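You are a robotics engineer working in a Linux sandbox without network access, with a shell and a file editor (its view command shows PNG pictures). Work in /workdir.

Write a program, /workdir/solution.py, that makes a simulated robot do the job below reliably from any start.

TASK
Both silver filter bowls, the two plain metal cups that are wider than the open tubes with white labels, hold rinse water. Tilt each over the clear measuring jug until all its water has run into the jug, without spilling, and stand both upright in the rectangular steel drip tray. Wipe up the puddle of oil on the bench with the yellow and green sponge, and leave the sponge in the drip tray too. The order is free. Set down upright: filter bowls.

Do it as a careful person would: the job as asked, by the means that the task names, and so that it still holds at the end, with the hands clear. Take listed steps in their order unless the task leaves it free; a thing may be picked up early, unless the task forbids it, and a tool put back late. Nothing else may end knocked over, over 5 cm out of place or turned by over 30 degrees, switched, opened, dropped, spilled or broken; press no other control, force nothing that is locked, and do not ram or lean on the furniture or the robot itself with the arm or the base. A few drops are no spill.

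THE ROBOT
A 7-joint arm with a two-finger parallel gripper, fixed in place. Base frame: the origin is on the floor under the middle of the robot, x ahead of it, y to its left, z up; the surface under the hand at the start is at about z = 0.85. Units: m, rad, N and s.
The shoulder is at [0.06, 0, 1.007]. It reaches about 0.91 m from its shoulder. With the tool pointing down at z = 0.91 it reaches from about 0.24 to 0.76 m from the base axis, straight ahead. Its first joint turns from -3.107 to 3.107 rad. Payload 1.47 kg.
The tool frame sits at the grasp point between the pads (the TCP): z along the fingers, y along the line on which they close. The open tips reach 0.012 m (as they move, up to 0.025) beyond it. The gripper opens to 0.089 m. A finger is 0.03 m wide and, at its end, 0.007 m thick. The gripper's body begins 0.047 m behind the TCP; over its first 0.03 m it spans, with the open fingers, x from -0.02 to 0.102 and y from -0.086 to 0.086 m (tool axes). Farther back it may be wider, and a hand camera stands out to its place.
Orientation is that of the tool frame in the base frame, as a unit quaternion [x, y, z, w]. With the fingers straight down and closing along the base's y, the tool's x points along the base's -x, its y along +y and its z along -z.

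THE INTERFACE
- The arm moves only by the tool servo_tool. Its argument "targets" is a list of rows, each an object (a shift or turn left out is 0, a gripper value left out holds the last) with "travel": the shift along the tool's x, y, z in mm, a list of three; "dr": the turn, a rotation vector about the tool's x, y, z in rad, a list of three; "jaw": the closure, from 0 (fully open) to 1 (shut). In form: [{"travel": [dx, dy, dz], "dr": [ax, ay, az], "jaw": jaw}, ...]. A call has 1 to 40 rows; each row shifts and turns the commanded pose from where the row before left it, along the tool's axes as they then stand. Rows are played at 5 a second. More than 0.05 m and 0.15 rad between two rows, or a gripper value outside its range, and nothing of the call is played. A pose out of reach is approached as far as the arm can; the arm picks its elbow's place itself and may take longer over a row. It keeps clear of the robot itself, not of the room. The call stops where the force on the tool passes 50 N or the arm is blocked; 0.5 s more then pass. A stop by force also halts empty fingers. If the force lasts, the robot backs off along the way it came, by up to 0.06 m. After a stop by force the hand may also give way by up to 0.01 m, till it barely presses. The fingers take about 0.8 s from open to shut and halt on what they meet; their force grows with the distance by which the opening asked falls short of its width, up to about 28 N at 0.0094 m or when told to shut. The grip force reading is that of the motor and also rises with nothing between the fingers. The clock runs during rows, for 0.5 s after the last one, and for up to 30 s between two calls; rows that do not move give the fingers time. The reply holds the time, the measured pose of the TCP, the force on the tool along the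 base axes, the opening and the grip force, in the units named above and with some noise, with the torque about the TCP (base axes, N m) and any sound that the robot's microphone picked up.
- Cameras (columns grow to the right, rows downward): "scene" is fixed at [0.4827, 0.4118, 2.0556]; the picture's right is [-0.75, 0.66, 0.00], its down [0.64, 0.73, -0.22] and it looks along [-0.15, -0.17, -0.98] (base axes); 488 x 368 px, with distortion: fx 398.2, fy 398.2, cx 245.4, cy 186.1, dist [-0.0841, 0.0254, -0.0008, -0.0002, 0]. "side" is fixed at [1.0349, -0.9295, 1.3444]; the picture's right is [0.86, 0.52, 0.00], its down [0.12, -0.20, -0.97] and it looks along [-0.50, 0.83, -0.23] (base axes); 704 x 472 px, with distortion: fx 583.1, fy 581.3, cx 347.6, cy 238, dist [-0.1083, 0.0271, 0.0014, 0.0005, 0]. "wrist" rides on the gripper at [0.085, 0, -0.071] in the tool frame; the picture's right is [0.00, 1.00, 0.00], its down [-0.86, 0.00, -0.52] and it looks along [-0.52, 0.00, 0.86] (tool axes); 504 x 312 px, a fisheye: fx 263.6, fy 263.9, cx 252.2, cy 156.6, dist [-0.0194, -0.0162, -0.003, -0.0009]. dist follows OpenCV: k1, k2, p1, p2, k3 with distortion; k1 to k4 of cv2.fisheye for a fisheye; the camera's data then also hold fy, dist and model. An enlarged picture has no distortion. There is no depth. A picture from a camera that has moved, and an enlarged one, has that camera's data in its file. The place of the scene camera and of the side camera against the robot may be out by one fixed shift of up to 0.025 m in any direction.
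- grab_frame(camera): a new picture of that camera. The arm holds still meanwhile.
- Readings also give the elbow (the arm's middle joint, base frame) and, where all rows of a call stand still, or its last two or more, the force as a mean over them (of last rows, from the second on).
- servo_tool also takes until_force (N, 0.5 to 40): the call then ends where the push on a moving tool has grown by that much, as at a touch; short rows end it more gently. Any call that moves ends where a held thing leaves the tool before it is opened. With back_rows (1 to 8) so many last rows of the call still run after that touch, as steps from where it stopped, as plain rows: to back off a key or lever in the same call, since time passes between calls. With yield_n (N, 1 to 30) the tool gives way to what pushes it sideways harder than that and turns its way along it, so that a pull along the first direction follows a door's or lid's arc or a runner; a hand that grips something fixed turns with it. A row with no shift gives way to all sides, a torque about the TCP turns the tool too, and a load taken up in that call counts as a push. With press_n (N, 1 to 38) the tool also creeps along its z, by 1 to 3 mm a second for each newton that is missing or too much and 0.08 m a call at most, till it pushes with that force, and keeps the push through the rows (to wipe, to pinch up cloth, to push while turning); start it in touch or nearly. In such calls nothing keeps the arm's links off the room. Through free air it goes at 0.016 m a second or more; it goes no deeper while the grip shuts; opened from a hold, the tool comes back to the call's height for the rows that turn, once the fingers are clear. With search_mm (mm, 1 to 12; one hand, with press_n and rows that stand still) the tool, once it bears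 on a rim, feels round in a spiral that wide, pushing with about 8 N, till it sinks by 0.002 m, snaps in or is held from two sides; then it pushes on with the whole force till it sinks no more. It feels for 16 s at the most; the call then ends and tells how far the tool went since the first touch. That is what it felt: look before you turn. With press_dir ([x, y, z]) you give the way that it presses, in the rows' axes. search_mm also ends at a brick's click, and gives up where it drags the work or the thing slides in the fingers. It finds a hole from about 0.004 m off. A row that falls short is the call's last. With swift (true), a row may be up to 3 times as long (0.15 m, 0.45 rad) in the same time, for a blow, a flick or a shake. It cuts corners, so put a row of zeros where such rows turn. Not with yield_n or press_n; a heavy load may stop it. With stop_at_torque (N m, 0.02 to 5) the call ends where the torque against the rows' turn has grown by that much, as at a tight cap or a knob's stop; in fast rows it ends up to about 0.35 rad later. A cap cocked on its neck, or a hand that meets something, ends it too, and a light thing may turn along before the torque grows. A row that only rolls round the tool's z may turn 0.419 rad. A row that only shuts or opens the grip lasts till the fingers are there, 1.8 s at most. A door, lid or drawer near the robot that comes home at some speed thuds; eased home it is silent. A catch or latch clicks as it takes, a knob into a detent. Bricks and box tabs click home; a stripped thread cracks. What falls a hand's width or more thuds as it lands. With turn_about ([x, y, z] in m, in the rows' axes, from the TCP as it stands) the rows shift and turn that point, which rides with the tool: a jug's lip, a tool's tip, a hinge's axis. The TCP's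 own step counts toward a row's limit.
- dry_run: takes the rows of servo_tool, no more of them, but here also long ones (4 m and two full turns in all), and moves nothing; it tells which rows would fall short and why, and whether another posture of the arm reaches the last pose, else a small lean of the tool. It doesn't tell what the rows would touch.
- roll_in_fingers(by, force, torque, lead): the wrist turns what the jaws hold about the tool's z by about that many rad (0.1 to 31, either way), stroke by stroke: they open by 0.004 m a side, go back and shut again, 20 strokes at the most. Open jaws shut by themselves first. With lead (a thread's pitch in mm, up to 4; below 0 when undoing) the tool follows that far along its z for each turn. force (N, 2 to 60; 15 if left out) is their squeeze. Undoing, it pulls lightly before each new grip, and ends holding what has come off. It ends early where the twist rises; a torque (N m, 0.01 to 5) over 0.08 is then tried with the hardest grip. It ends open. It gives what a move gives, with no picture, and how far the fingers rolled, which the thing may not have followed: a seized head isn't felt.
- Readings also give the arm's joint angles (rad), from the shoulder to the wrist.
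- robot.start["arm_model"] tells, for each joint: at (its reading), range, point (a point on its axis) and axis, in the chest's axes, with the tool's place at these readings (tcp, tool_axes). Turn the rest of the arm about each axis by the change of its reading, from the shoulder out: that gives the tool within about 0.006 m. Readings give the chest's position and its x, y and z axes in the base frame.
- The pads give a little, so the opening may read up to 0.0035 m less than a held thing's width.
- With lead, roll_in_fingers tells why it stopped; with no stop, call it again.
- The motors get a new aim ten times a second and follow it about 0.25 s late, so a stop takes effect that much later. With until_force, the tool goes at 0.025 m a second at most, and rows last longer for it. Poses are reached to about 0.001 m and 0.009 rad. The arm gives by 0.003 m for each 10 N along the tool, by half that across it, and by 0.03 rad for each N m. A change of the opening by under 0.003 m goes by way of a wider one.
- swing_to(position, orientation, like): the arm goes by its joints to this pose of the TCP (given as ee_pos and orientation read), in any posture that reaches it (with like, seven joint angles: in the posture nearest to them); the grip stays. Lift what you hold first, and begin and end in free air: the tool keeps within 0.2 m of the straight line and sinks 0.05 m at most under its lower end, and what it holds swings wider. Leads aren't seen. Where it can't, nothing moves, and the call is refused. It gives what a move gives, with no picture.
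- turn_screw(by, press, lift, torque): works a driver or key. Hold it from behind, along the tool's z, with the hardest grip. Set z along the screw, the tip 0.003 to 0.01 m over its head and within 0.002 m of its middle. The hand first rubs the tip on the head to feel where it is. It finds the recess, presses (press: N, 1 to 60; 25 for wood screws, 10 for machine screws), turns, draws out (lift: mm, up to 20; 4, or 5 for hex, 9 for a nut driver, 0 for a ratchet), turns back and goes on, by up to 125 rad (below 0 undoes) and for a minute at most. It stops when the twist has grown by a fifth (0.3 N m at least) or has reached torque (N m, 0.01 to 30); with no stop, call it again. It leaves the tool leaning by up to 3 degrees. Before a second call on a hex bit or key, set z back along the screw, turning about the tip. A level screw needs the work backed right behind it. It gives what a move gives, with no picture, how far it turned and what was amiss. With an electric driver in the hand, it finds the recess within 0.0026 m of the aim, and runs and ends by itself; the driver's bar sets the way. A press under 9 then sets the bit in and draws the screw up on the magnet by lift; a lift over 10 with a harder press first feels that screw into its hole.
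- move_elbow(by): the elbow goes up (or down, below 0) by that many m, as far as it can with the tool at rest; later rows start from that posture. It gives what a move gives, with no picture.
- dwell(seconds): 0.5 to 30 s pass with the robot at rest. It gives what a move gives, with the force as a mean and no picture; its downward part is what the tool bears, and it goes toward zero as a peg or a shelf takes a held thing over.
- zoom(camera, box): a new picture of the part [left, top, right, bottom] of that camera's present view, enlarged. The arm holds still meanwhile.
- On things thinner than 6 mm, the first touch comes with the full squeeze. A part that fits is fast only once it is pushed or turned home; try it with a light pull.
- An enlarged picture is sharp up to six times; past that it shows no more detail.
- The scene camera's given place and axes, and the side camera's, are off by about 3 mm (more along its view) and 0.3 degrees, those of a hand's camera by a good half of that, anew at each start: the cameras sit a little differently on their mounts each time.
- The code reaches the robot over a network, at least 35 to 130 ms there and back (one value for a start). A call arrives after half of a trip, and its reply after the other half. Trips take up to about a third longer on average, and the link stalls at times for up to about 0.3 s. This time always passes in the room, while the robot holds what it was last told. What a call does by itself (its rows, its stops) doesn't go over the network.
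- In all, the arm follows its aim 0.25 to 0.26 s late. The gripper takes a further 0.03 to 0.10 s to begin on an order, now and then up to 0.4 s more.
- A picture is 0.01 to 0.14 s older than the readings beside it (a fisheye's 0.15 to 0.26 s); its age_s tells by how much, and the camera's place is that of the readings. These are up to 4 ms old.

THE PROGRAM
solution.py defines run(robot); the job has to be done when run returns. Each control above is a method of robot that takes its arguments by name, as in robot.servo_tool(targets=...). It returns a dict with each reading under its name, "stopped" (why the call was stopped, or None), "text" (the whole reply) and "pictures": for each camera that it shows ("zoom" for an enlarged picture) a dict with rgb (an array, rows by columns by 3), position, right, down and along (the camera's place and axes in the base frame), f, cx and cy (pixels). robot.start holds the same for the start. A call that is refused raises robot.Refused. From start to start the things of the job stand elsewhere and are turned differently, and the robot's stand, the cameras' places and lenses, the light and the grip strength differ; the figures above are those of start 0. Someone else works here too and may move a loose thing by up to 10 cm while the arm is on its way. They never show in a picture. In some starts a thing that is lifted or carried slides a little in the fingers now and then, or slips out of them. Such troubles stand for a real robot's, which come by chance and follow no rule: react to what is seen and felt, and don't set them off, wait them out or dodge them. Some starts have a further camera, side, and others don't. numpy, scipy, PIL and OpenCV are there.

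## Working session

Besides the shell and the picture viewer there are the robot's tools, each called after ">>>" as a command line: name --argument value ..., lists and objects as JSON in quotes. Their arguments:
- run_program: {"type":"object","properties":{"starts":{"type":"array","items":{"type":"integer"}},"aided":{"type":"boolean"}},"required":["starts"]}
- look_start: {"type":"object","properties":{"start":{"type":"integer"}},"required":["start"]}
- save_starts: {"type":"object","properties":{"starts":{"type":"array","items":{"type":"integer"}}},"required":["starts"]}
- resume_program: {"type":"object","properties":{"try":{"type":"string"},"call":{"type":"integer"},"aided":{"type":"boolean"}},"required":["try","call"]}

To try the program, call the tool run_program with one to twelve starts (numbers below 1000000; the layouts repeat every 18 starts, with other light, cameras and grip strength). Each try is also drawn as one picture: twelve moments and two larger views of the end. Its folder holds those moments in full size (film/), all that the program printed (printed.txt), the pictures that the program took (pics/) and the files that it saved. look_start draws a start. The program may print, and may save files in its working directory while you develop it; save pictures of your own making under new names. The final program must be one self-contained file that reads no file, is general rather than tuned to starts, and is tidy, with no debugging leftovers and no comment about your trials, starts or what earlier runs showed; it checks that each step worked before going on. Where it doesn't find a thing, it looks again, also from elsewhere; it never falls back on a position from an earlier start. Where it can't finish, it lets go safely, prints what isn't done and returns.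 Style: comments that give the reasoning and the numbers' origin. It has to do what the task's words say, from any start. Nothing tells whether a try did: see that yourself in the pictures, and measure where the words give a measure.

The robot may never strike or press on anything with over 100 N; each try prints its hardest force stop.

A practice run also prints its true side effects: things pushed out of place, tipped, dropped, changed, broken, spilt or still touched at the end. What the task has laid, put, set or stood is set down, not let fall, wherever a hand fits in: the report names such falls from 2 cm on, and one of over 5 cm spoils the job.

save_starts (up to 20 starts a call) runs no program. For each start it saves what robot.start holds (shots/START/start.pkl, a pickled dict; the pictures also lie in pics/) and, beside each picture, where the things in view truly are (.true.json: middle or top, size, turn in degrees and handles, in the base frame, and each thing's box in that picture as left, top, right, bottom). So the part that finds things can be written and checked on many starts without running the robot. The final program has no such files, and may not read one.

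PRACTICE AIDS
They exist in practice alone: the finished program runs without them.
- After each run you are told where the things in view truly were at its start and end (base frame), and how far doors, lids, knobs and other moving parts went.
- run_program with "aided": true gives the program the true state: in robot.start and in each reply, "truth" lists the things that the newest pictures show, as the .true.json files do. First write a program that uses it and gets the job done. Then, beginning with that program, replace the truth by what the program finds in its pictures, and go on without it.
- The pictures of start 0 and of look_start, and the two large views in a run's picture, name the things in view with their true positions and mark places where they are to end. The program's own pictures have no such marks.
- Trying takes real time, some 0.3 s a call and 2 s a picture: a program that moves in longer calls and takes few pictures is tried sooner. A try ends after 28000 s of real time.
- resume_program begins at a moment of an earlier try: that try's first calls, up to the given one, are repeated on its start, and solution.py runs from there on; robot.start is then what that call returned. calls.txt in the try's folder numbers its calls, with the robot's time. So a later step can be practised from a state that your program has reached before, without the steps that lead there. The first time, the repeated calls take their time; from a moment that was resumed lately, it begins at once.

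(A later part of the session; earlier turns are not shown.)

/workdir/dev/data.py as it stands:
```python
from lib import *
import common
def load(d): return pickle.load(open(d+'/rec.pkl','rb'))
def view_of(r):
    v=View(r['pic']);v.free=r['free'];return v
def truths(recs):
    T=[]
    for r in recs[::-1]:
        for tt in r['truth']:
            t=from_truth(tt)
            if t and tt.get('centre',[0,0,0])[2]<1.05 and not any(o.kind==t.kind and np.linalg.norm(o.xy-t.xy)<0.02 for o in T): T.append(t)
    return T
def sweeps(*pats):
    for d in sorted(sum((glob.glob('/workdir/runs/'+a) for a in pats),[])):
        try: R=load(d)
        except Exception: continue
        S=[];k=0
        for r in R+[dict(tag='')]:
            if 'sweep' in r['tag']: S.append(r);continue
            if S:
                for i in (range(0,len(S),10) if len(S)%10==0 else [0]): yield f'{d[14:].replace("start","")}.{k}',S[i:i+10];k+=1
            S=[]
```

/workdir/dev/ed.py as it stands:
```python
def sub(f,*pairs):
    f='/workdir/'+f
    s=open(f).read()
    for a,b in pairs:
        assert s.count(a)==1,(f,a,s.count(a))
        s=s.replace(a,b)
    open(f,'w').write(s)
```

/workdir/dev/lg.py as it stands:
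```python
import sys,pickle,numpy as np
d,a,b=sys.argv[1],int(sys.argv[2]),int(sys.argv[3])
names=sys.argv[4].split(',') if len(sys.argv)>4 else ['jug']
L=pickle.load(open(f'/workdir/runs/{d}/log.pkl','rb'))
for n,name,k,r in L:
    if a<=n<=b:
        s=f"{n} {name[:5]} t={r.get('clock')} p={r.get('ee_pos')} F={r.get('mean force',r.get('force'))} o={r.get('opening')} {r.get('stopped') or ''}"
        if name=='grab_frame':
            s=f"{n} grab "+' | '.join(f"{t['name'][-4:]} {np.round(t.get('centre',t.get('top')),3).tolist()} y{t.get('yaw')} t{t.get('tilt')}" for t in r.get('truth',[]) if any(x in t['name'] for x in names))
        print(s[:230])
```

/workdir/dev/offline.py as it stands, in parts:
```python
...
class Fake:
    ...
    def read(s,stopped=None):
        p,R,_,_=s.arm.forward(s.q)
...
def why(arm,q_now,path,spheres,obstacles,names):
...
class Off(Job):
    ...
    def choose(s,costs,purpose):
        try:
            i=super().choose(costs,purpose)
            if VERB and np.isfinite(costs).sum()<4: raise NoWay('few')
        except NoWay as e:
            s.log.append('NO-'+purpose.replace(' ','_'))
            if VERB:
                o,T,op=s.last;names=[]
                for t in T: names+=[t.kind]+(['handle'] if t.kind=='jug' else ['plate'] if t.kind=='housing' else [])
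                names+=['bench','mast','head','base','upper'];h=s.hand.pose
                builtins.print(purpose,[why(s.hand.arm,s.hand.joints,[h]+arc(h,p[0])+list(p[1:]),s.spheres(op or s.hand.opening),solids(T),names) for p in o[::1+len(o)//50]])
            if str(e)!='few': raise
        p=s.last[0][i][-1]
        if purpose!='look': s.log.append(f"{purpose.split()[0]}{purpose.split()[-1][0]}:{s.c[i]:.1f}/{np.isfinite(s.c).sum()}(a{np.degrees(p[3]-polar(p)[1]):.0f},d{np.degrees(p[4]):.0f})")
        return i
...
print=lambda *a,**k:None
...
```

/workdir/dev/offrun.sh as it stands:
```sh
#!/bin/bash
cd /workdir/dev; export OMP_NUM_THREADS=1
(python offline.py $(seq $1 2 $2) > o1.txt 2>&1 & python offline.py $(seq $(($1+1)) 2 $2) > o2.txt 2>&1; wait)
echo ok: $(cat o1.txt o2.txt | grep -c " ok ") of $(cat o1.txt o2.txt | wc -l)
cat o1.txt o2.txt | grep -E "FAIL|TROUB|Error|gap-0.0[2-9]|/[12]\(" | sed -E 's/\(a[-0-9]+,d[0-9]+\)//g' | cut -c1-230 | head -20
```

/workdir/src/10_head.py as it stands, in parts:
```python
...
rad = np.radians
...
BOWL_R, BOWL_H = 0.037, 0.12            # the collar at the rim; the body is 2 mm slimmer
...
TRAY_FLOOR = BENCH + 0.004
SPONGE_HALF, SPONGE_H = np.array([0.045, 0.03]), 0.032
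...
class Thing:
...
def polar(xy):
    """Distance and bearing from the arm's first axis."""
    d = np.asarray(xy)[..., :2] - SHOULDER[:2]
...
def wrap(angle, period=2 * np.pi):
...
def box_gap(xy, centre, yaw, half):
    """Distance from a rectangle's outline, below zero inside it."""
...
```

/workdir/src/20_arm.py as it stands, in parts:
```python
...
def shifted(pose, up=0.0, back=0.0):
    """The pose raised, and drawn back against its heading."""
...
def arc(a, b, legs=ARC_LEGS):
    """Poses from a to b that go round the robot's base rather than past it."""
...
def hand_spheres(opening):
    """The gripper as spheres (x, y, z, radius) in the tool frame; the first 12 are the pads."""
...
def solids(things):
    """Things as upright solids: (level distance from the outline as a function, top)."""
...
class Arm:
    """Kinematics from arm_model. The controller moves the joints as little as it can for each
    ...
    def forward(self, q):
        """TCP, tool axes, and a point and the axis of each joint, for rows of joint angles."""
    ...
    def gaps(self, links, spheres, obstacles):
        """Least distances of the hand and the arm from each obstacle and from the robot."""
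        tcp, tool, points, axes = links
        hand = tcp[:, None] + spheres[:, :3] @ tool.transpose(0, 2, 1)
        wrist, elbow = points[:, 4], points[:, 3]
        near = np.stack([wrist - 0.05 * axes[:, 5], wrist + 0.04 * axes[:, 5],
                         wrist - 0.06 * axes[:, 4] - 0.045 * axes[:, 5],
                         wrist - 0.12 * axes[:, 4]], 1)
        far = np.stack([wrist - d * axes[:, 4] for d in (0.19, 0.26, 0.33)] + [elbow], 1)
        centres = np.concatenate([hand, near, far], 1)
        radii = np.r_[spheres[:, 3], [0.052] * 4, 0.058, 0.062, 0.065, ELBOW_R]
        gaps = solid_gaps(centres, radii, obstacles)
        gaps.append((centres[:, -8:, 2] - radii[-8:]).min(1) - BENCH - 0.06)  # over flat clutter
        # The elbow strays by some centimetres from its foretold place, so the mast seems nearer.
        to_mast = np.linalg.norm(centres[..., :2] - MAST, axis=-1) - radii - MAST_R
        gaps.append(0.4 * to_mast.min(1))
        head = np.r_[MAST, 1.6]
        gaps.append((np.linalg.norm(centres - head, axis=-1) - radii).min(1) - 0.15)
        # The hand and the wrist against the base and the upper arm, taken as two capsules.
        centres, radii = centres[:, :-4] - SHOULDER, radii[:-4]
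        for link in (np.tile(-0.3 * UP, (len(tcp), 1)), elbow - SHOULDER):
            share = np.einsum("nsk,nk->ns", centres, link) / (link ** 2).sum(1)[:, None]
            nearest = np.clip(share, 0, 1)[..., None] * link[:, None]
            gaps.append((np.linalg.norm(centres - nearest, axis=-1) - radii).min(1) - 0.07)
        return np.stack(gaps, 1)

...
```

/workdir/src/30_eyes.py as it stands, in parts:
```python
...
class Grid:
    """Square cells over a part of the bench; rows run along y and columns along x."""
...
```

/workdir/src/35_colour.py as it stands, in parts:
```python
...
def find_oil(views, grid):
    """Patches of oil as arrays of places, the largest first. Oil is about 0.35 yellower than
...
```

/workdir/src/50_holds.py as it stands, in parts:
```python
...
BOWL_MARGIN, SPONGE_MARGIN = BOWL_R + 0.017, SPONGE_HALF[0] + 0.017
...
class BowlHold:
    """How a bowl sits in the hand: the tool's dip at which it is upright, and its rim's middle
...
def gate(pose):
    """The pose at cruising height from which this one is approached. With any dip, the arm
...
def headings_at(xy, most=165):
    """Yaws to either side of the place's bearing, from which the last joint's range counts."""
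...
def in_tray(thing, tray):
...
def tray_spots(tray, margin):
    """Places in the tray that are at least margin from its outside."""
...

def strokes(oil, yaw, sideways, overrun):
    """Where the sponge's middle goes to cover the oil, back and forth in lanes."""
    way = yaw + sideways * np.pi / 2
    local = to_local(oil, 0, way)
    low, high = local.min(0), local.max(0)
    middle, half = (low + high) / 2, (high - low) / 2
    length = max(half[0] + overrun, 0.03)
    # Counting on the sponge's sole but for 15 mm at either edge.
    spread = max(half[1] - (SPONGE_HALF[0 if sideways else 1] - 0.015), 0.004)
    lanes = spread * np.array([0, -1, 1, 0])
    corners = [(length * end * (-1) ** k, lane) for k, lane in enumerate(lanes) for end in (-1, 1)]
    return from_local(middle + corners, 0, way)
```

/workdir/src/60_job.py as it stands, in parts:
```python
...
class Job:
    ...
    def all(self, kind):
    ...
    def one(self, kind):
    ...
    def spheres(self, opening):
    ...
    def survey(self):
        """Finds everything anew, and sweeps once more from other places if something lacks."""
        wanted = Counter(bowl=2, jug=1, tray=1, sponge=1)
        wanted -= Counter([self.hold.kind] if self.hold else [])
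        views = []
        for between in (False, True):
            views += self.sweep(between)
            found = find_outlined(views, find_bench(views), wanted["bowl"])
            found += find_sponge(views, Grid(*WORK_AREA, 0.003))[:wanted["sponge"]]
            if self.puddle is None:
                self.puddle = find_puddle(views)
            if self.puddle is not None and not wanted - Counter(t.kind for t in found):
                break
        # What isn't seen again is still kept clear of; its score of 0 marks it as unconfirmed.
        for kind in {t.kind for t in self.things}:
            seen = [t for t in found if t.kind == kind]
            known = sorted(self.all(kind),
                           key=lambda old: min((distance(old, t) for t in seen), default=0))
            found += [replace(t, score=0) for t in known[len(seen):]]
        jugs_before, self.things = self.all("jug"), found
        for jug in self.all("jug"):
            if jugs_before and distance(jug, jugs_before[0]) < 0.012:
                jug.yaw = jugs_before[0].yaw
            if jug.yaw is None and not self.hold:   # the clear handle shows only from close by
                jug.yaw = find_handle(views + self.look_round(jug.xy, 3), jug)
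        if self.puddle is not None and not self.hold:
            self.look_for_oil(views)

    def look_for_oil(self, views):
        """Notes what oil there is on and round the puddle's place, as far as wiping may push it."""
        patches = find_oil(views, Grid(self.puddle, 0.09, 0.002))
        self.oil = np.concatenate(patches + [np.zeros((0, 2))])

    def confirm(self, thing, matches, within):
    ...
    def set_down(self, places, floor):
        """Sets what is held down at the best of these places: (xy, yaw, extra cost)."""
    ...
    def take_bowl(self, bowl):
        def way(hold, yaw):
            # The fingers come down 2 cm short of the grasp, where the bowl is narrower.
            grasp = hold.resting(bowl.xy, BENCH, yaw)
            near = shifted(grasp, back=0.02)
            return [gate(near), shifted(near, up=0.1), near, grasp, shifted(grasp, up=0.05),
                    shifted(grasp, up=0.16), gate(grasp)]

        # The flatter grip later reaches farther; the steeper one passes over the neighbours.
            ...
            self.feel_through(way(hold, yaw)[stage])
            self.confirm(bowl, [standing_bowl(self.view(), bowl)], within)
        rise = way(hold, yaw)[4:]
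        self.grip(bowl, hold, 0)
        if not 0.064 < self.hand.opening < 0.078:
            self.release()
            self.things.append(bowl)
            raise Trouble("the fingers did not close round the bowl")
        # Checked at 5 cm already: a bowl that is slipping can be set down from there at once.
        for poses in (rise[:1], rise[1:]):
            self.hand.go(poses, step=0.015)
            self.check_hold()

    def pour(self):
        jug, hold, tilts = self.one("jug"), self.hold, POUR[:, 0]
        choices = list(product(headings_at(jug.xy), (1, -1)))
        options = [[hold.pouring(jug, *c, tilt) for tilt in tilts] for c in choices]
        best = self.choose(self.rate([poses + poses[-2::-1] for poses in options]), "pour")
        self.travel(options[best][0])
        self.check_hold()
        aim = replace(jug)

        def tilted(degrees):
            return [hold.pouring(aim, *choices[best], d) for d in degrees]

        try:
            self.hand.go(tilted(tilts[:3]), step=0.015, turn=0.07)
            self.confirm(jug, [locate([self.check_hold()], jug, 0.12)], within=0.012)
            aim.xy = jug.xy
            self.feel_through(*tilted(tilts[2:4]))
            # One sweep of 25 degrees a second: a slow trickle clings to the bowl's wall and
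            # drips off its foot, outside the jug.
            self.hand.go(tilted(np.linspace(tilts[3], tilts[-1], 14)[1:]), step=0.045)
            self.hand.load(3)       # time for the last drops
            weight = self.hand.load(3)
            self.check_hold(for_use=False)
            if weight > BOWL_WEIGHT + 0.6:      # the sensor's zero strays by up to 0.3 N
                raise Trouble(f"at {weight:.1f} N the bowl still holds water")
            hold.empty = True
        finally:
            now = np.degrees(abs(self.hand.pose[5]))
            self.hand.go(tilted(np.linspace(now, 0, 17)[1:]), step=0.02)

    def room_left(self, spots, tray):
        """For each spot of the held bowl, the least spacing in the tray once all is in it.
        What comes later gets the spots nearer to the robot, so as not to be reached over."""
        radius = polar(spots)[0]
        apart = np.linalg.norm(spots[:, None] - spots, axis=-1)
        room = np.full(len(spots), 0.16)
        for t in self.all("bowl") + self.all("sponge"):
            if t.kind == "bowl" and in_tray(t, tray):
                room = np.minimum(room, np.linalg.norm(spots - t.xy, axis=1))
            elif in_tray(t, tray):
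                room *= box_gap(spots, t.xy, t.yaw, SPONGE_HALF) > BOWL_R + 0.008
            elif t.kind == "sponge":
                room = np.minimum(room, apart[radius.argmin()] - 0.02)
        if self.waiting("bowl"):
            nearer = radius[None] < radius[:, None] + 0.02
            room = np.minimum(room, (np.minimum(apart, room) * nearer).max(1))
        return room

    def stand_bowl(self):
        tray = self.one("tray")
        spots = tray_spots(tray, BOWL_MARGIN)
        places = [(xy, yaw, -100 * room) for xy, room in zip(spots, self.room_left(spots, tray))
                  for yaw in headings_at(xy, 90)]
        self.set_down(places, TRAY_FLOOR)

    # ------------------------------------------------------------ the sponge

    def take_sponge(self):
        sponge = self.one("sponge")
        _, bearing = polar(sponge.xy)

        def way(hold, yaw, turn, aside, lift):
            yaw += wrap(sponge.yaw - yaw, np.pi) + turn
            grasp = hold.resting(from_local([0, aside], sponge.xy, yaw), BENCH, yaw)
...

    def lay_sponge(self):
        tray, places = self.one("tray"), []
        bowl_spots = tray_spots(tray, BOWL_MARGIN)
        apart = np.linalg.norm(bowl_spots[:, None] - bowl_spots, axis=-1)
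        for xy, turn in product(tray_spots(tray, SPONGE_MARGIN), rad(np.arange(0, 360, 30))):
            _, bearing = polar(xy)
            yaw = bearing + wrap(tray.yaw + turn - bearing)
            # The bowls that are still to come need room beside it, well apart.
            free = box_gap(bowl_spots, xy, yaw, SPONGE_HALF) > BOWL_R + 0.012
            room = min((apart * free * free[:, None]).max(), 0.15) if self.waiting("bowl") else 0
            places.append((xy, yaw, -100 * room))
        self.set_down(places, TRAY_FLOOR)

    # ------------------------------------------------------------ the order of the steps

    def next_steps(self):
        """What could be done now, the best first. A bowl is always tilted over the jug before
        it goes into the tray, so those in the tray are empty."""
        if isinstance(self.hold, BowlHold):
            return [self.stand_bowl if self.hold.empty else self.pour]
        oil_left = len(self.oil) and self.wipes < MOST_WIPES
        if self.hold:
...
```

View /workdir/runs/018_start67/film.png

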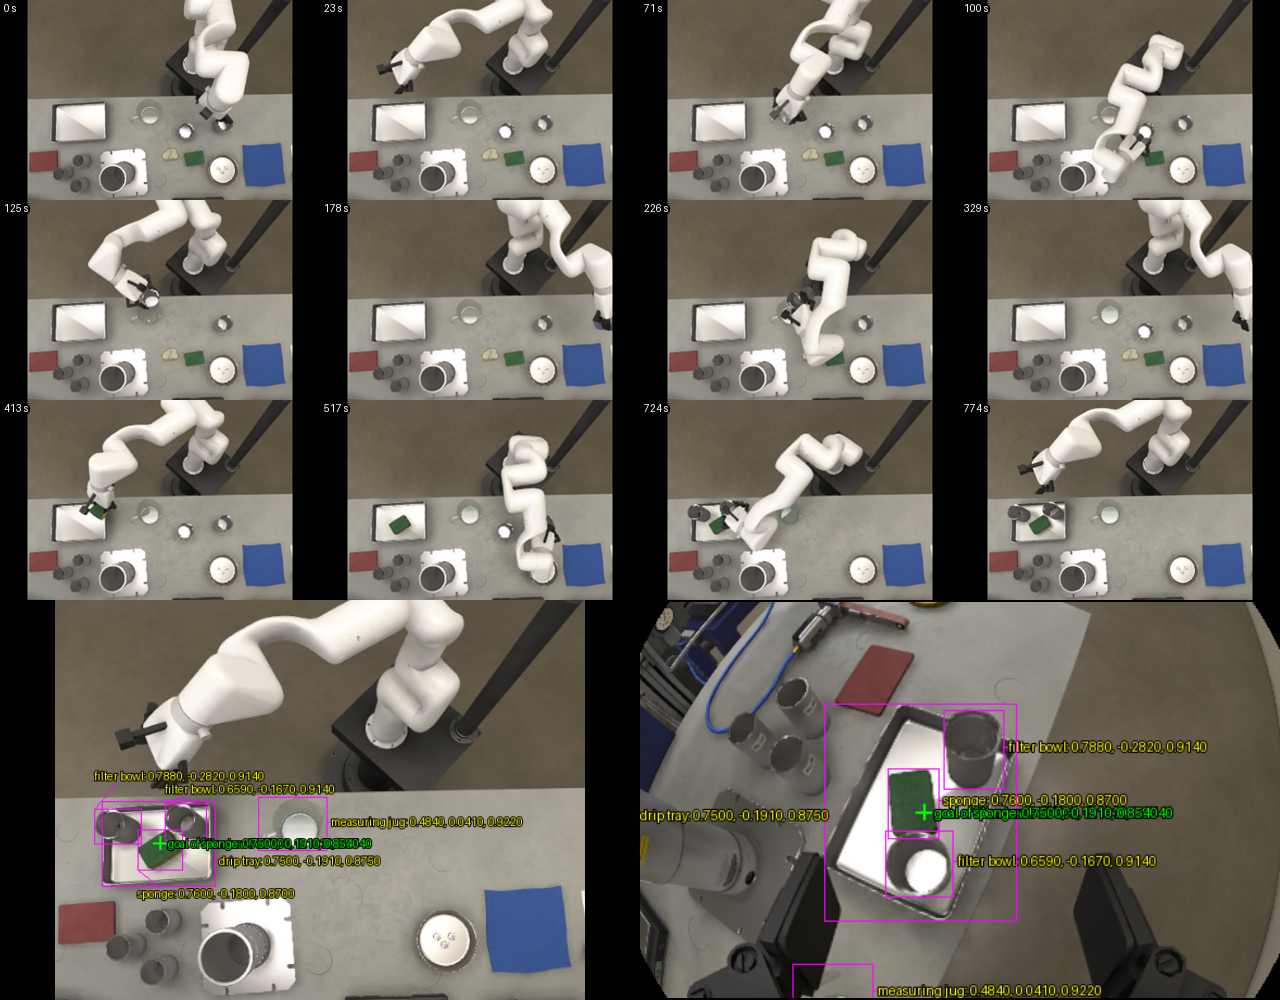

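```bash
cd /workdir/dev && export OMP_NUM_THREADS=1; python - <<'EOF'
from ed import sub
sub('src/20_arm.py',('''        # The hand and the wrist against the base and''','''        # Folded back, the hand brings its camera or its load up to the forearm.
        ahead = spheres[:, 2] > -0.11
        apart = np.linalg.norm(hand[:, ahead, None] - centres[:, None, -5:], axis=-1)
        gaps.append((apart - spheres[ahead, 3:] - radii[-5:]).min((1, 2)))
        # The hand and the wrist against the base and'''))
s=open('offline.py').read().replace("'head','base'","'head','forearm','base'");open('offline.py','w').write(s)
EOF
cat > t22.py <<'EOF'
from data import *
arm=Arm(common.load(0))
for d in sorted(sum((glob.glob('/workdir/runs/'+a) for a in sys.argv[1:]),[])):
    R=load(d);o=[]
    for r in R:
        q=np.array([r['reading']['joint angles']]);sp=hand_spheres(r['reading']['opening'])
        if r['hold'] and 'rim' in r['hold']: sp=np.r_[sp,BowlHold(r['hold']['dip'],r['hold']['rim']).spheres()]
        g=arm.gaps(arm.forward(q),sp,[])[0];o.append((g[3].round(3),r['n'],q[0,5].round(2),q[0,6].round(2)))
    print(d[-11:],[tuple(map(float,x)) for x in sorted(o)[:3]])
EOF
python t22.py '016_*' '017_*' '018_*'; grep -B8 -A12 "no clear" ../runs/018_start64/out.txt | cut -c1-140
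```

```text
016_start52 [(0.018, 227.0, 2.73, 0.59), (0.02, 100.0, 2.69, 0.55), (0.076, 222.0, 2.3, 1.72)]
016_start53 [(0.099, 107.0, 2.12, 2.33), (0.101, 120.0, 2.1, 2.3), (0.111, 110.0, 1.94, 2.48)]
016_start54 [(0.1, 117.0, 2.11, -2.26), (0.103, 130.0, 2.07, -2.22), (0.112, 120.0, 1.99, -2.32)]
016_start55 [(0.075, 104.0, 2.21, -2.59), (0.08, 117.0, 2.18, -2.57), (0.09, 134.0, 2.06, -0.53)]
016_start56 [(0.055, 64.0, 2.37, 2.61), (0.059, 189.0, 2.35, -2.58), (0.06, 77.0, 2.35, 2.57)]
016_start57 [(0.101, 54.0, 2.09, 2.25), (0.104, 67.0, 2.06, 2.23), (0.116, 45.0, 1.73, -0.01)]
017_start58 [(0.056, 360.0, 2.35, -0.35), (0.092, 185.0, 2.01, 0.38), (0.1, 173.0, 2.11, 2.32)]
017_start59 [(0.02, 206.0, 2.74, -0.69), (0.024, 296.0, 2.67, -0.58), (0.068, 200.0, 2.37, -1.72)]
017_start60 [(0.052, 298.0, 2.38, -0.34), (0.065, 198.0, 2.33, 2.54), (0.075, 185.0, 2.2, 2.6)]
018_start61 [(0.035, 381.0, 2.52, -0.3), (0.044, 183.0, 2.42, 2.74), (0.056, 170.0, 2.28, 2.81)]
018_start62 [(0.062, 184.0, 2.33, 2.58), (0.075, 171.0, 2.15, 2.72), (0.088, 196.0, 2.07, 0.44)]
018_start63 [(0.044, 90.0, 2.48, -0.52), (0.079, 273.0, 2.17, 0.51), (0.088, 84.0, 2.19, -1.54)]
018_start64 [(0.08, 238.0, 2.13, 0.37), (0.096, 330.0, 1.97, 0.35), (0.133, 17.0, 1.53, -0.12)]
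018_start65 [(0.032, 240.0, 2.57, -0.45), (0.037, 342.0, 2.52, -0.41), (0.06, 228.0, 2.33, -2.61)]
018_start66 [(0.056, 403.0, 2.35, -0.37), (0.102, 313.0, 1.92, 0.45), (0.105, 391.0, 2.05, -2.23)]
018_start67 [(0.013, 172.0, 2.77, 0.59), (0.038, 367.0, 2.52, -0.47), (0.043, 87.0, 2.42, -2.75)]
018_start68 [(0.106, 338.0, 1.88, 0.44), (0.108, 63.0, 2.0, -2.01), (0.128, 193.0, 1.66, -0.49)]
 confirm 311 bowl 1.40 shift 0/e2
 hold 315 take_bowl o0.0728 g24.0 fit1.17 rim28 dip30 e[ 2  0 -3  0]
 hold 318 take_bowl o0.0728 g24.2 fit1.19 rim29 dip30 e[ 2  0 -3  0]
pour 318 2.0/9
 hold 321 pour o0.0728 g23.7 fit1.20 rim29 dip30 e[ 0  0 -3  0]
 hold 324 pour o0.0728 g23.9 fit1.06 rim29 dip30 e[ 2  0 -4  0]
 confirm 324 jug 0.74 shift 8/e9/a0
 hold 330 pour o0.0728 g23.2 fit1.05 rim29 dip30 e[ 2  0 -3  0]
Trouble: there is no clear way to set the bowl down
 hold 333 recover o0.0728 g24.0 fit0.92 rim28 dip30 e[ 1 -1 -6 -1]
survey 379 10 tra0.80/e3/a-0 hou0.87/e2 dis0.62/e2 bow0.67/e1 jug0.42/e4/a0 spo0.94/e3/a-1 tubes 1 oil 0
set the bowl down 379 -13.3/16
 hold 385 set_down o0.0728 g23.5 fit0.96 rim27 dip30 e[ 2 -1 -6  0]
 hold 388 touch_down o0.0728 g23.6 fit1.31 rim29 dip30 e[ 2  0 -2  0]
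survey 433 10 tra0.73/e1/a-0 hou0.89/e2 dis0.64/e6 bow0.63/e1 bow0.63/e1 jug0.52/e3/a0 spo0.94/e3/a-3 tubes 1 oil 0
END [] 647.3
```

```bash
cd /workdir/dev && export OMP_NUM_THREADS=1; python - <<'EOF'
from ed import sub
sub('src/20_arm.py',("        # Folded back, the hand brings its camera or its load up to the forearm.\n","        # Folded back, the hand brings its load up to the forearm, which bows out by 3 cm.\n"),
("(apart - spheres[ahead, 3:] - radii[-5:]).min((1, 2)))","(apart - spheres[ahead, 3:] - radii[-5:]).min((1, 2)) - 0.03)"))
s=open('offrun.sh').read().replace("FAIL|TROUB|Error|gap-0.0[2-9]|/[12]\\(","FAIL|Troub|Error|gap-0.0[1-9]|/[12]\\(");open('offrun.sh','w').write(s)
EOF
./offrun.sh 0 71; cat o1.txt o2.txt | grep -oE "pourp:[0-9.]+/[0-9]+" | cut -d/ -f2 | sort -n | uniq -c | tr '\n' ' '
```

```text
ok: 72 of 72
0 #36 jug->[0.41 0.17] ok takes:0.4/99 wipew:6.4/1 setd:0.1/615 takeb:0.4/17 pourp:1.9/10 setd:3.8/196 takeb:0.4/32 pourp:1.9/10 setd:1.9/146 gap+0.003 (-14, 'wipew:6.4/1', 'wipe<do_next<work<trial', '') sw53/2.23 13s
10 #46 tray->[ 0.72 -0.16] ok takeb:0.2/34 pourp:2.2/11 setd:1.9/280 takes:0.8/93 wipew:0.3/85 setd:2.6/94 takeb:0.4/21 pourp:1.9/11 setd:7.3/2 gap+0.009 (-13, 'setd:2.6/94', 'withdraw<do_next<work<trial', '') sw46/2.47 12s
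      4 5       5 6      15 7      16 8      24 9      21 10      64 11       1 13 
```

```bash
cd /workdir/dev && export OMP_NUM_THREADS=1; python lg.py 017_start58 266 278 bowl | cut -c1-200; grep -n -B4 -A4 "slid down" ../runs/018_start66/out.txt | cut -c1-120; python - <<'EOF'
import pickle,glob,numpy as np
L=pickle.load(open('/workdir/runs/018_start66/log.pkl','rb'))
for d in sorted(glob.glob('/workdir/runs/01[78]_*')):
    print(d[-7:],[int(l.split('rim')[1].split()[0]) for l in open(d+'/out.txt') if ' rim' in l])
EOF
```

```text
266 grab bowl [0.744, -0.34, 0.914] y-45.0 t0 | bowl [0.182, 0.42, 0.91] y47.0 t0
267 servo t=407.2 p=[0.1884, 0.4202, 0.9399] F=[0.03, 0.11, 0.17] o=0.0731 
268 servo t=409.1 p=[0.1906, 0.4187, 0.9888] F=[-0.7, 0.2, -2.9] o=0.0736 
269 dwell t=410.1 p=[0.1902, 0.4187, 0.9891] F=[0.17, 0.38, -3.62] o=0.0736 
270 grab bowl [0.744, -0.34, 0.914] y-45.0 t0 | bowl [0.187, 0.421, 0.91] y44.0 t0
271 dwell t=412.2 p=[0.1903, 0.4188, 0.9891] F=[-0.18, 0.01, -4.18] o=0.0736 
272 grab bowl [0.744, -0.34, 0.914] y-45.0 t0 | bowl [0.187, 0.421, 0.91] y44.0 t0
273 dwell t=414.2 p=[0.1903, 0.4188, 0.9891] F=[-0.18, -0.17, -3.82] o=0.0736 
274 grab bowl [0.744, -0.34, 0.914] y-45.0 t0 | bowl [0.187, 0.421, 0.91] y44.0 t0
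275 servo t=416.3 p=[0.1905, 0.4192, 0.9889] F=[0.4, 0.9, -0.9] o=0.0736 stopped in row 3: the force on the tool changed by as much as was asked; the commanded pose now lies on the row's line, as far 
276 servo t=417.3 p=[0.1909, 0.418, 0.989] F=[0.0, -0.22, -0.24] o=0.0888 
277 servo t=419.9 p=[0.2317, 0.3905, 1.1239] F=[-0.4, -0.4, 0.5] o=0.0888 
278 servo t=421.4 p=[0.2349, 0.3895, 1.2202] F=[-0.2, 0.5, 0.3] o=0.0888 
20- confirm 219 bowl 0.91 shift 4/e1
21- confirm 222 bowl 1.10 shift 1/e2
22- confirm 225 bowl 1.27 shift 0/e2
23- hold 229 take_bowl o0.0701 g26.7 fit0.97 rim-22 dip30 e[ 0  0 -1  1]
24:Trouble: the bowl has slid down in the fingers
25- hold 231 recover o0.0701 g27.3 fit1.02 rim-22 dip30 e[-1  0 -2  1]
26- hold 233 touch_down o0.0701 g27.0 fit1.02 rim-22 dip30 e[ 0  0 -1  1]
27-survey 277 10 tra0.96/e1/a0 hou0.94/e1 dis0.65/e7 bow0.68/e4 bow0.65/e2 jug0.74/e3/a0 spo0.99/e3/a-1 tubes 3 oil 0
28-take a bowl 277 2.9/16
start58 [26, 25, 26, 26, 28, 26, 26, -22, -21, -22, 27, 27, 26, 22, 21, 21, 21]
start59 [33, 32, 33, 33, 33, 32, 33, 33, 33, 32, 33, 33, 33, 33]
start60 [28, 28, 27, 27, 27, 27, 27, 28, 24, 24, 24, 25, 24, 24]
start61 [31, 30, 31, 31, 31, 15, 14, 14, 15, 14, 31, 31, 31, 31, 31, 31, 31]
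start62 [29, 29, 30, 29, 29, 26, 29, 21, 20, 29, 30, 27, 30, 28, 30, 30]
start63 [32, 32, 32, 32, 32, 32, 32, 31, 30, 30, 30, 30, 29, 29]
start64 [29, 28, 28, 28, 29, 29, 29, 28, 29, 29, 29, 29, 28, 27, 29]
start65 [30, 26, 23, 24, 24, 24, 24, 28, 27, 27, 27, 26, 28, 27]
start66 [-22, -22, -22, 30, 30, 31, 30, 30, 31, 23, 29, 30, 29, 29, 29, 20, 24]
start67 [32, 32, 32, 32, 32, 31, 32, 30, 37, 37, 37, 34, 34, 33, 34, 34, 33, 34, 32, 32, 32, 33, 33, 33, 33]
start68 [27, 27, 27, 26, 26, 27, 26, 26, 26, 27, 28, 28, 27, 26, 26, 27]
```

```bash
cd /workdir/dev && export OMP_NUM_THREADS=1; python - <<'EOF'
import glob,re,numpy as np
for d in sorted(glob.glob('/workdir/runs/01[78]_*')):
    E=[]
    for l in open(d+'/out.txt'):
        m=re.search(r'fit([\d.]+) .* e\[(.*)\]',l)
        if m:
            e=np.array(m[2].split(),float)
            if np.abs(e[:3]).max()>=5 or abs(e[3])>3 or float(m[1])<0.8: print(d[-7:],l.strip())
C={}
for d in sorted(glob.glob('/workdir/runs/01[78]_*')):
    for l in open(d+'/out.txt'):
        m=re.search(r'confirm \d+ (\w+) ([\d.]+) shift (\d+)/e(\d+)',l)
        if m and int(m[3])<18: C.setdefault(m[1],[]).append([float(m[2]),int(m[3]),int(m[4])])
for k,v in C.items(): print(k,np.percentile(v,[0,10,50,90,100],axis=0).T.tolist())
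EOF
grep -h "^survey" ../runs/018_*/out.txt | grep -oE "(bow|jug|tra|spo)[0-9.]+/e[0-9]+" | sort | awk '{k=substr($0,1,3); if(c[k]++<7) printf "%s ",$0}'
```

```text
start58 hold 351 pour o0.0716 g23.5 fit0.94 rim26 dip27 e[ 5  0 -3  1]
start60 hold 283 take_bowl o0.0726 g27.7 fit1.23 rim28 dip32 e[ 1  0 -5 -2]
start60 hold 286 take_bowl o0.0726 g27.3 fit1.19 rim24 dip33 e[ 2  0 -5 -2]
start62 hold 220 set_down o0.0727 g27.3 fit0.92 rim26 dip30 e[ 1  0 -6  0]
start62 hold 375 take_bowl o0.0718 g27.7 fit0.82 rim29 dip24 e[ 2  0 -1 -6]
start62 hold 378 take_bowl o0.0718 g27.3 fit0.85 rim30 dip24 e[ 1  0  0 -6]
start64 hold 333 recover o0.0728 g24.0 fit0.92 rim28 dip30 e[ 1 -1 -6 -1]
start64 hold 385 set_down o0.0728 g23.5 fit0.96 rim27 dip30 e[ 2 -1 -6  0]
start66 hold 391 take_bowl o0.0714 g27.2 fit0.87 rim30 dip25 e[ 3 -1  3 -5]
start66 hold 407 set_down o0.0711 g26.2 fit0.73 rim20 dip31 e[ 4  0 -7  2]
start67 hold 172 pour o0.0764 g27.8 fit0.75 rim30 dip30 e[-1 -4 -3 -8]
sponge [[0.91, 0.911, 0.93, 0.949, 0.95], [1.0, 1.0, 2.0, 3.9000000000000004, 4.0], [0.0, 1.0, 1.5, 2.0, 3.0]]
bowl [[0.75, 0.834, 1.03, 1.2240000000000004, 1.46], [0.0, 0.0, 2.0, 6.0, 10.0], [0.0, 1.0, 2.0, 4.0, 6.0]]
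jug [[0.64, 0.772, 0.86, 0.968, 1.02], [0.0, 0.40000000000000036, 3.0, 6.800000000000001, 8.0], [1.0, 3.0, 4.0, 7.0, 9.0]]
bow0.00/e4 bow0.00/e4 bow0.46/e2 bow0.53/e4 bow0.54/e3 bow0.54/e4 bow0.56/e3 jug0.00/e4 jug0.42/e4 jug0.45/e4 jug0.52/e3 jug0.52/e4 jug0.52/e5 jug0.53/e5 spo0.76/e10 spo0.88/e5 spo0.91/e2 spo0.91/e2 spo0.92/e1 spo0.92/e3 spo0.92/e3 tra0.70/e4 tra0.71/e2 tra0.72/e2 tra0.73/e1 tra0.74/e4 tra0.75/e1 tra0.77/e5 
```

```bash
cd /workdir/dev && export OMP_NUM_THREADS=1; python - <<'EOF'
from ed import sub
sub('src/60_job.py',
('''        """Finds everything anew, and sweeps once more from other places if something lacks."""''',
 '''        """Finds everything anew. If something lacks, the empty hand sweeps once more."""'''),
('''            if self.puddle is not None and not wanted - Counter(t.kind for t in found):
                break
''','''            lacking = wanted - Counter(t.kind for t in found) or self.puddle is None
            if self.hold or not lacking:
                break
'''),
('''        """Notes what oil there is on and round the puddle's place, as far as wiping may push it."""
        patches = find_oil(views, Grid(self.puddle, 0.09, 0.002))
        self.oil = np.concatenate(patches + [np.zeros((0, 2))])
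''','''        """Notes the oil at the puddle's place, and as far round it as wiping may push it."""
        patches = find_oil(views, Grid(self.puddle, 0.09, 0.002))
        hidden = [self.oil[box_gap(self.oil, t.xy, t.yaw, SPONGE_HALF) < 0.01]
                  for t in self.all("sponge")]
        self.oil = np.concatenate([np.zeros((0, 2))] + patches + hidden)
'''),
('''            return [gate(near), shifted(near, up=0.1), near, grasp, shifted(grasp, up=0.05),
                    shifted(grasp, up=0.16), gate(grasp)]
''','''            return [gate(near), shifted(near, up=0.1), near,
                    *(shifted(grasp, up) for up in (0, 0.04, 0.08, 0.16)), gate(grasp)]
'''),
('''        # Checked at 5 cm already: a bowl that is slipping can be set down from there at once.
        for poses in (rise[:1], rise[1:]):
''','''        # Checked from 4 cm on: a bowl that slips is then still between the pads.
        for poses in (rise[:1], rise[1:2], rise[2:]):
'''),
("jug, 0.12)], within=0.012)","jug, 0.12)], within=0.016)"))
s=open('offline.py').read().replace("np.isfinite(costs).sum()<4","np.isfinite(costs).sum()<(14 if 'set' in purpose else 4)").replace("builtins.print(purpose,[why(s.hand.arm,s.hand.joints,[h]+arc(h,p[0])+list(p[1:]),s.spheres(op or s.hand.opening),solids(T),names) for p in o[::1+len(o)//50]])","builtins.print(purpose,len(o),Counter([why(s.hand.arm,s.hand.joints,[h]+arc(h,p[0])+list(p[1:]),s.spheres(op or s.hand.opening),solids(T),names) for p in o[::1+len(o)//150]]),[(t.kind,t.xy.round(2).tolist()) for t in T if t.kind!='tube'])")
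open('offline.py','w').write(s)
EOF
(python offline.py -v 10 11 > o1.txt 2>&1 & python offline.py -v 13 16 2 > o2.txt 2>&1; wait; cat o1.txt o2.txt | cut -c1-700)
```

```text
set the bowl down 728 Counter({'2:reach': 34, '7:sponge': 24, '3:reach': 22, '4:reach': 12, '5:reach': 10, '7:bowl': 9, '6:bowl': 9, '7:jug': 8, '6:reach': 7, '6:jug': 5, '6:housing': 3, '5:jump': 1, '7:housing': 1, 'ok': 1}) [('jug', [0.57, 0.06]), ('tray', [0.74, -0.11]), ('housing', [0.81, 0.19]), ('dish', [0.45, 0.54]), ('bowl', [0.76, -0.21]), ('sponge', [0.71, -0.1])]
10  ok takeb:0.2/34(a121,d30) pourp:2.2/11(a73,d30) setd:2.0/266(a61,d30) takes:0.8/93(a-21,d70) wipew:0.3/85(a-25,d70) setd:1.0/172(a-6,d70) takeb:0.4/21(a-76,d30) pourp:1.9/11(a-55,d30) NO-set_the_bowl_down setd:7.4/6(a-30,d30) gap+0.008 (-15, 'setd:7.4/6(a-30,d30)', 'withdraw<do_next<work<trial', [0.2, 0.5, -0.2, 1.7, -1.5, 0.5, 1.9]) sw48/2.47 11s
11  ok takes:0.2/162(a-84,d70) wipew:0.4/107(a-40,d70) setd:0.1/470(a99,d70) takeb:1.1/25(a136,d30) pourp:3.1/11(a73,d30) setd:2.7/147(a76,d30) takeb:0.3/38(a91,d30) pourp:2.1/11(a19,d30) setd:5.2/15(a61,d30) gap+0.012 (-4, '', 'travel<travel<sweep<survey', [1.3, -0.5, 0.1, 1.8, 0.0, 1.5, -0.0]) sw52/2.63 10s
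13  ok takeb:0.4/31(a-121,d30) pourp:1.9/9(a-54,d30) setd:2.0/429(a-45,d30) takes:0.3/162(a102,d70) wipew:0.4/108(a36,d70) setd:1.0/156(a3,d70) takeb:0.4/39(a91,d30) pourp:2.1/11(a19,d30) setd:4.0/22(a15,d30) gap+0.012 (-4, '', 'travel<travel<sweep<survey', [1.3, -0.5, 0.1, 1.8, 0.0, 1.5, -0.0]) sw51/2.52 11s
16  ok takeb:1.2/29(a-91,d30) pourp:2.8/7(a18,d30) setd:2.2/482(a15,d30) takes:0.2/162(a92,d70) wipew:0.5/115(a-24,d70) setd:3.4/99(a142,d70) takeb:0.4/27(a106,d30) pourp:2.6/9(a18,d30) setd:3.0/56(a46,d30) gap+0.009 (-13, 'setd:3.4/99(a142,d70)', 'withdraw<do_next<work<trial', [-0.0, 0.4, -0.2, 1.6, 0.3, 1.4, -2.7]) sw61/2.54 11s
2  ok takeb:3.3/6(a-136,d30) pourp:2.0/9(a-54,d30) setd:1.9/317(a-46,d30) takes:2.0/141(a71,d70) wipew:0.3/106(a35,d70) setd:1.0/219(a-26,d70) takeb:0.4/32(a-121,d30) pourp:2.0/11(a-37,d30) setd:4.8/20(a46,d30) gap+0.006 (-5, 'takeb:3.3/6(a-136,d30)', 'travel<travel<take_bowl<do_next', [-0.2, -0.8, 0.2, 2.5, 0.4, 0.7, -0.4]) sw68/2.47 10s
```

```bash
cd /workdir/dev && export OMP_NUM_THREADS=1; cat > summ.sh <<'EOF'
cat o1.txt o2.txt | python -c "
import sys,re,numpy as np
R=[]
for l in sys.stdin:
    m=re.findall(r'setd:([\d.]+)/(\d+)',l)
    if m: R.append((min(int(b) for a,b in m),max(float(a) for a,b in m),l.split(' ok ')[0][:8]))
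R.sort();print(R[:12]);print('cost pct',np.percentile([r[1] for r in R],[50,75,90,100]))"
EOF
chmod +x summ.sh; ./offrun.sh 0 53; ./summ.sh; cp ../src/60_job.py /tmp/60_old.py; cp ../src/50_holds.py /tmp/50_old.py
```

```text
ok: 54 of 54
0 #36 jug->[0.41 0.17] ok takes:0.4/99 wipew:6.4/1 setd:0.1/615 takeb:0.4/17 pourp:1.9/10 setd:3.8/196 takeb:0.4/32 pourp:1.9/10 setd:1.9/146 gap+0.003 (-14, 'wipew:6.4/1', 'wipe<do_next<work<trial', '') sw53/2.23 9s
10 #46 tray->[ 0.72 -0.16] ok takeb:0.2/34 pourp:2.2/11 setd:1.9/280 takes:0.8/93 wipew:0.3/85 setd:2.6/94 takeb:0.4/21 pourp:1.9/11 setd:7.3/2 gap+0.009 (-13, 'setd:2.6/94', 'withdraw<do_next<work<trial', '') sw46/2.47 8s
[(2, 7.3, '10 #46 t'), (6, 7.4, '10 '), (6, 7.4, '10 #28 b'), (14, 4.2, '12 #48 b'), (15, 4.0, '4 #40 tr'), (15, 5.2, '11 '), (15, 5.2, '11 #29 s'), (15, 5.2, '11 #47 b'), (18, 5.0, '16 #34 b'), (20, 4.8, '2 '), (20, 4.8, '2 #20 sp'), (22, 4.0, '13 ')]
cost pct [3.6  4.3  5.14 7.4 ]
```

```bash
cd /workdir/dev && export OMP_NUM_THREADS=1; python - <<'EOF'
from ed import sub
s=open('/workdir/src/60_job.py').read()
a=s.index('    def room_left');b=s.index('    # ------------------------------------------------------------ the sponge')
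s=s[:a]+'''    def stand_bowl(self):
        tray = self.one("tray")
        spots, room = bowl_spots(tray, self.things, another=len(self.waiting("bowl")) > 0)
        self.set_down([(xy, yaw, -100 * r) for xy, r in zip(spots, room)
                       for yaw in headings_at(xy, 120)], TRAY_FLOOR)

'''+s[b:]
a=s.index('    def lay_sponge');b=s.index('    # ------------------------------------------------------------ the order of the steps')
s=s[:a]+'''    def lay_sponge(self):
        tray, waiting, places = self.one("tray"), len(self.waiting("bowl")), []
        for xy, turn in product(tray_spots(tray, SPONGE_MARGIN), rad(np.arange(0, 360, 30))):
            _, bearing = polar(xy)
            yaw = bearing + wrap(tray.yaw + turn - bearing)
            # The bowls that are still to come should keep a choice of three roomy spots.
            _, room = bowl_spots(tray, self.things + [Thing("sponge", xy, yaw)], waiting > 1)
            places.append((xy, yaw, -100 * np.sort(room)[-3:].mean() if waiting else 0))
        self.set_down(places, TRAY_FLOOR)

'''+s[b:]
open('/workdir/src/60_job.py','w').write(s)
sub('src/50_holds.py',('''def strokes(''','''def bowl_spots(tray, things, another):
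    """Places for a bowl in the tray, and for each the least spacing there once all is in it,
    with another bowl to come or not. Beyond 0.16 m the hand gains nothing more. What comes
    later gets the places nearer to the robot, so as not to be reached over."""
    spots = tray_spots(tray, BOWL_MARGIN)
    radius, apart = polar(spots)[0], np.linalg.norm(spots[:, None] - spots, axis=-1)
    room = np.where(radius < 0.8, 0.16, 0.12)       # farther out, few postures reach
    for t in things:
        if t.kind == "jug" or t.kind == "bowl" and in_tray(t, tray):
            room = np.minimum(room, np.linalg.norm(spots - t.xy, axis=1))
        elif t.kind == "sponge" and in_tray(t, tray):
            room *= box_gap(spots, t.xy, t.yaw, SPONGE_HALF) > BOWL_R + 0.01
        elif t.kind == "sponge":
            room = np.minimum(room, apart[radius.argmin()] - 0.02)
    if another:
        nearer = radius[None] < radius[:, None] + 0.02
        room = np.minimum(room, (np.minimum(apart, room) * nearer).max(1))
    return spots, room


def strokes('''))
EOF
./offrun.sh 0 53; ./summ.sh
```

```text
ok: 54 of 54
0 #36 jug->[0.41 0.17] ok takes:0.4/99 wipew:6.4/1 setd:0.2/615 takeb:0.4/17 pourp:1.9/10 setd:3.0/221 takeb:0.4/32 pourp:1.9/10 setd:2.8/104 gap+0.003 (-14, 'wipew:6.4/1', 'wipe<do_next<work<trial', '') sw53/2.59 13s
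[(11, 3.7, '7 '), (11, 3.7, '7 #25 tr'), (14, 3.7, '7 #43 tr'), (15, 4.0, '4 #40 tr'), (22, 4.0, '13 #49 b'), (23, 4.0, '4 '), (23, 4.0, '4 #22 bo'), (26, 3.7, '3 #21 ju'), (26, 4.7, '14 #32 s'), (27, 4.0, '6 #24 ju'), (30, 2.9, '3 '), (30, 2.9, '3 #39 sp')]
cost pct [3.7 4.  4.4 4.9]
```

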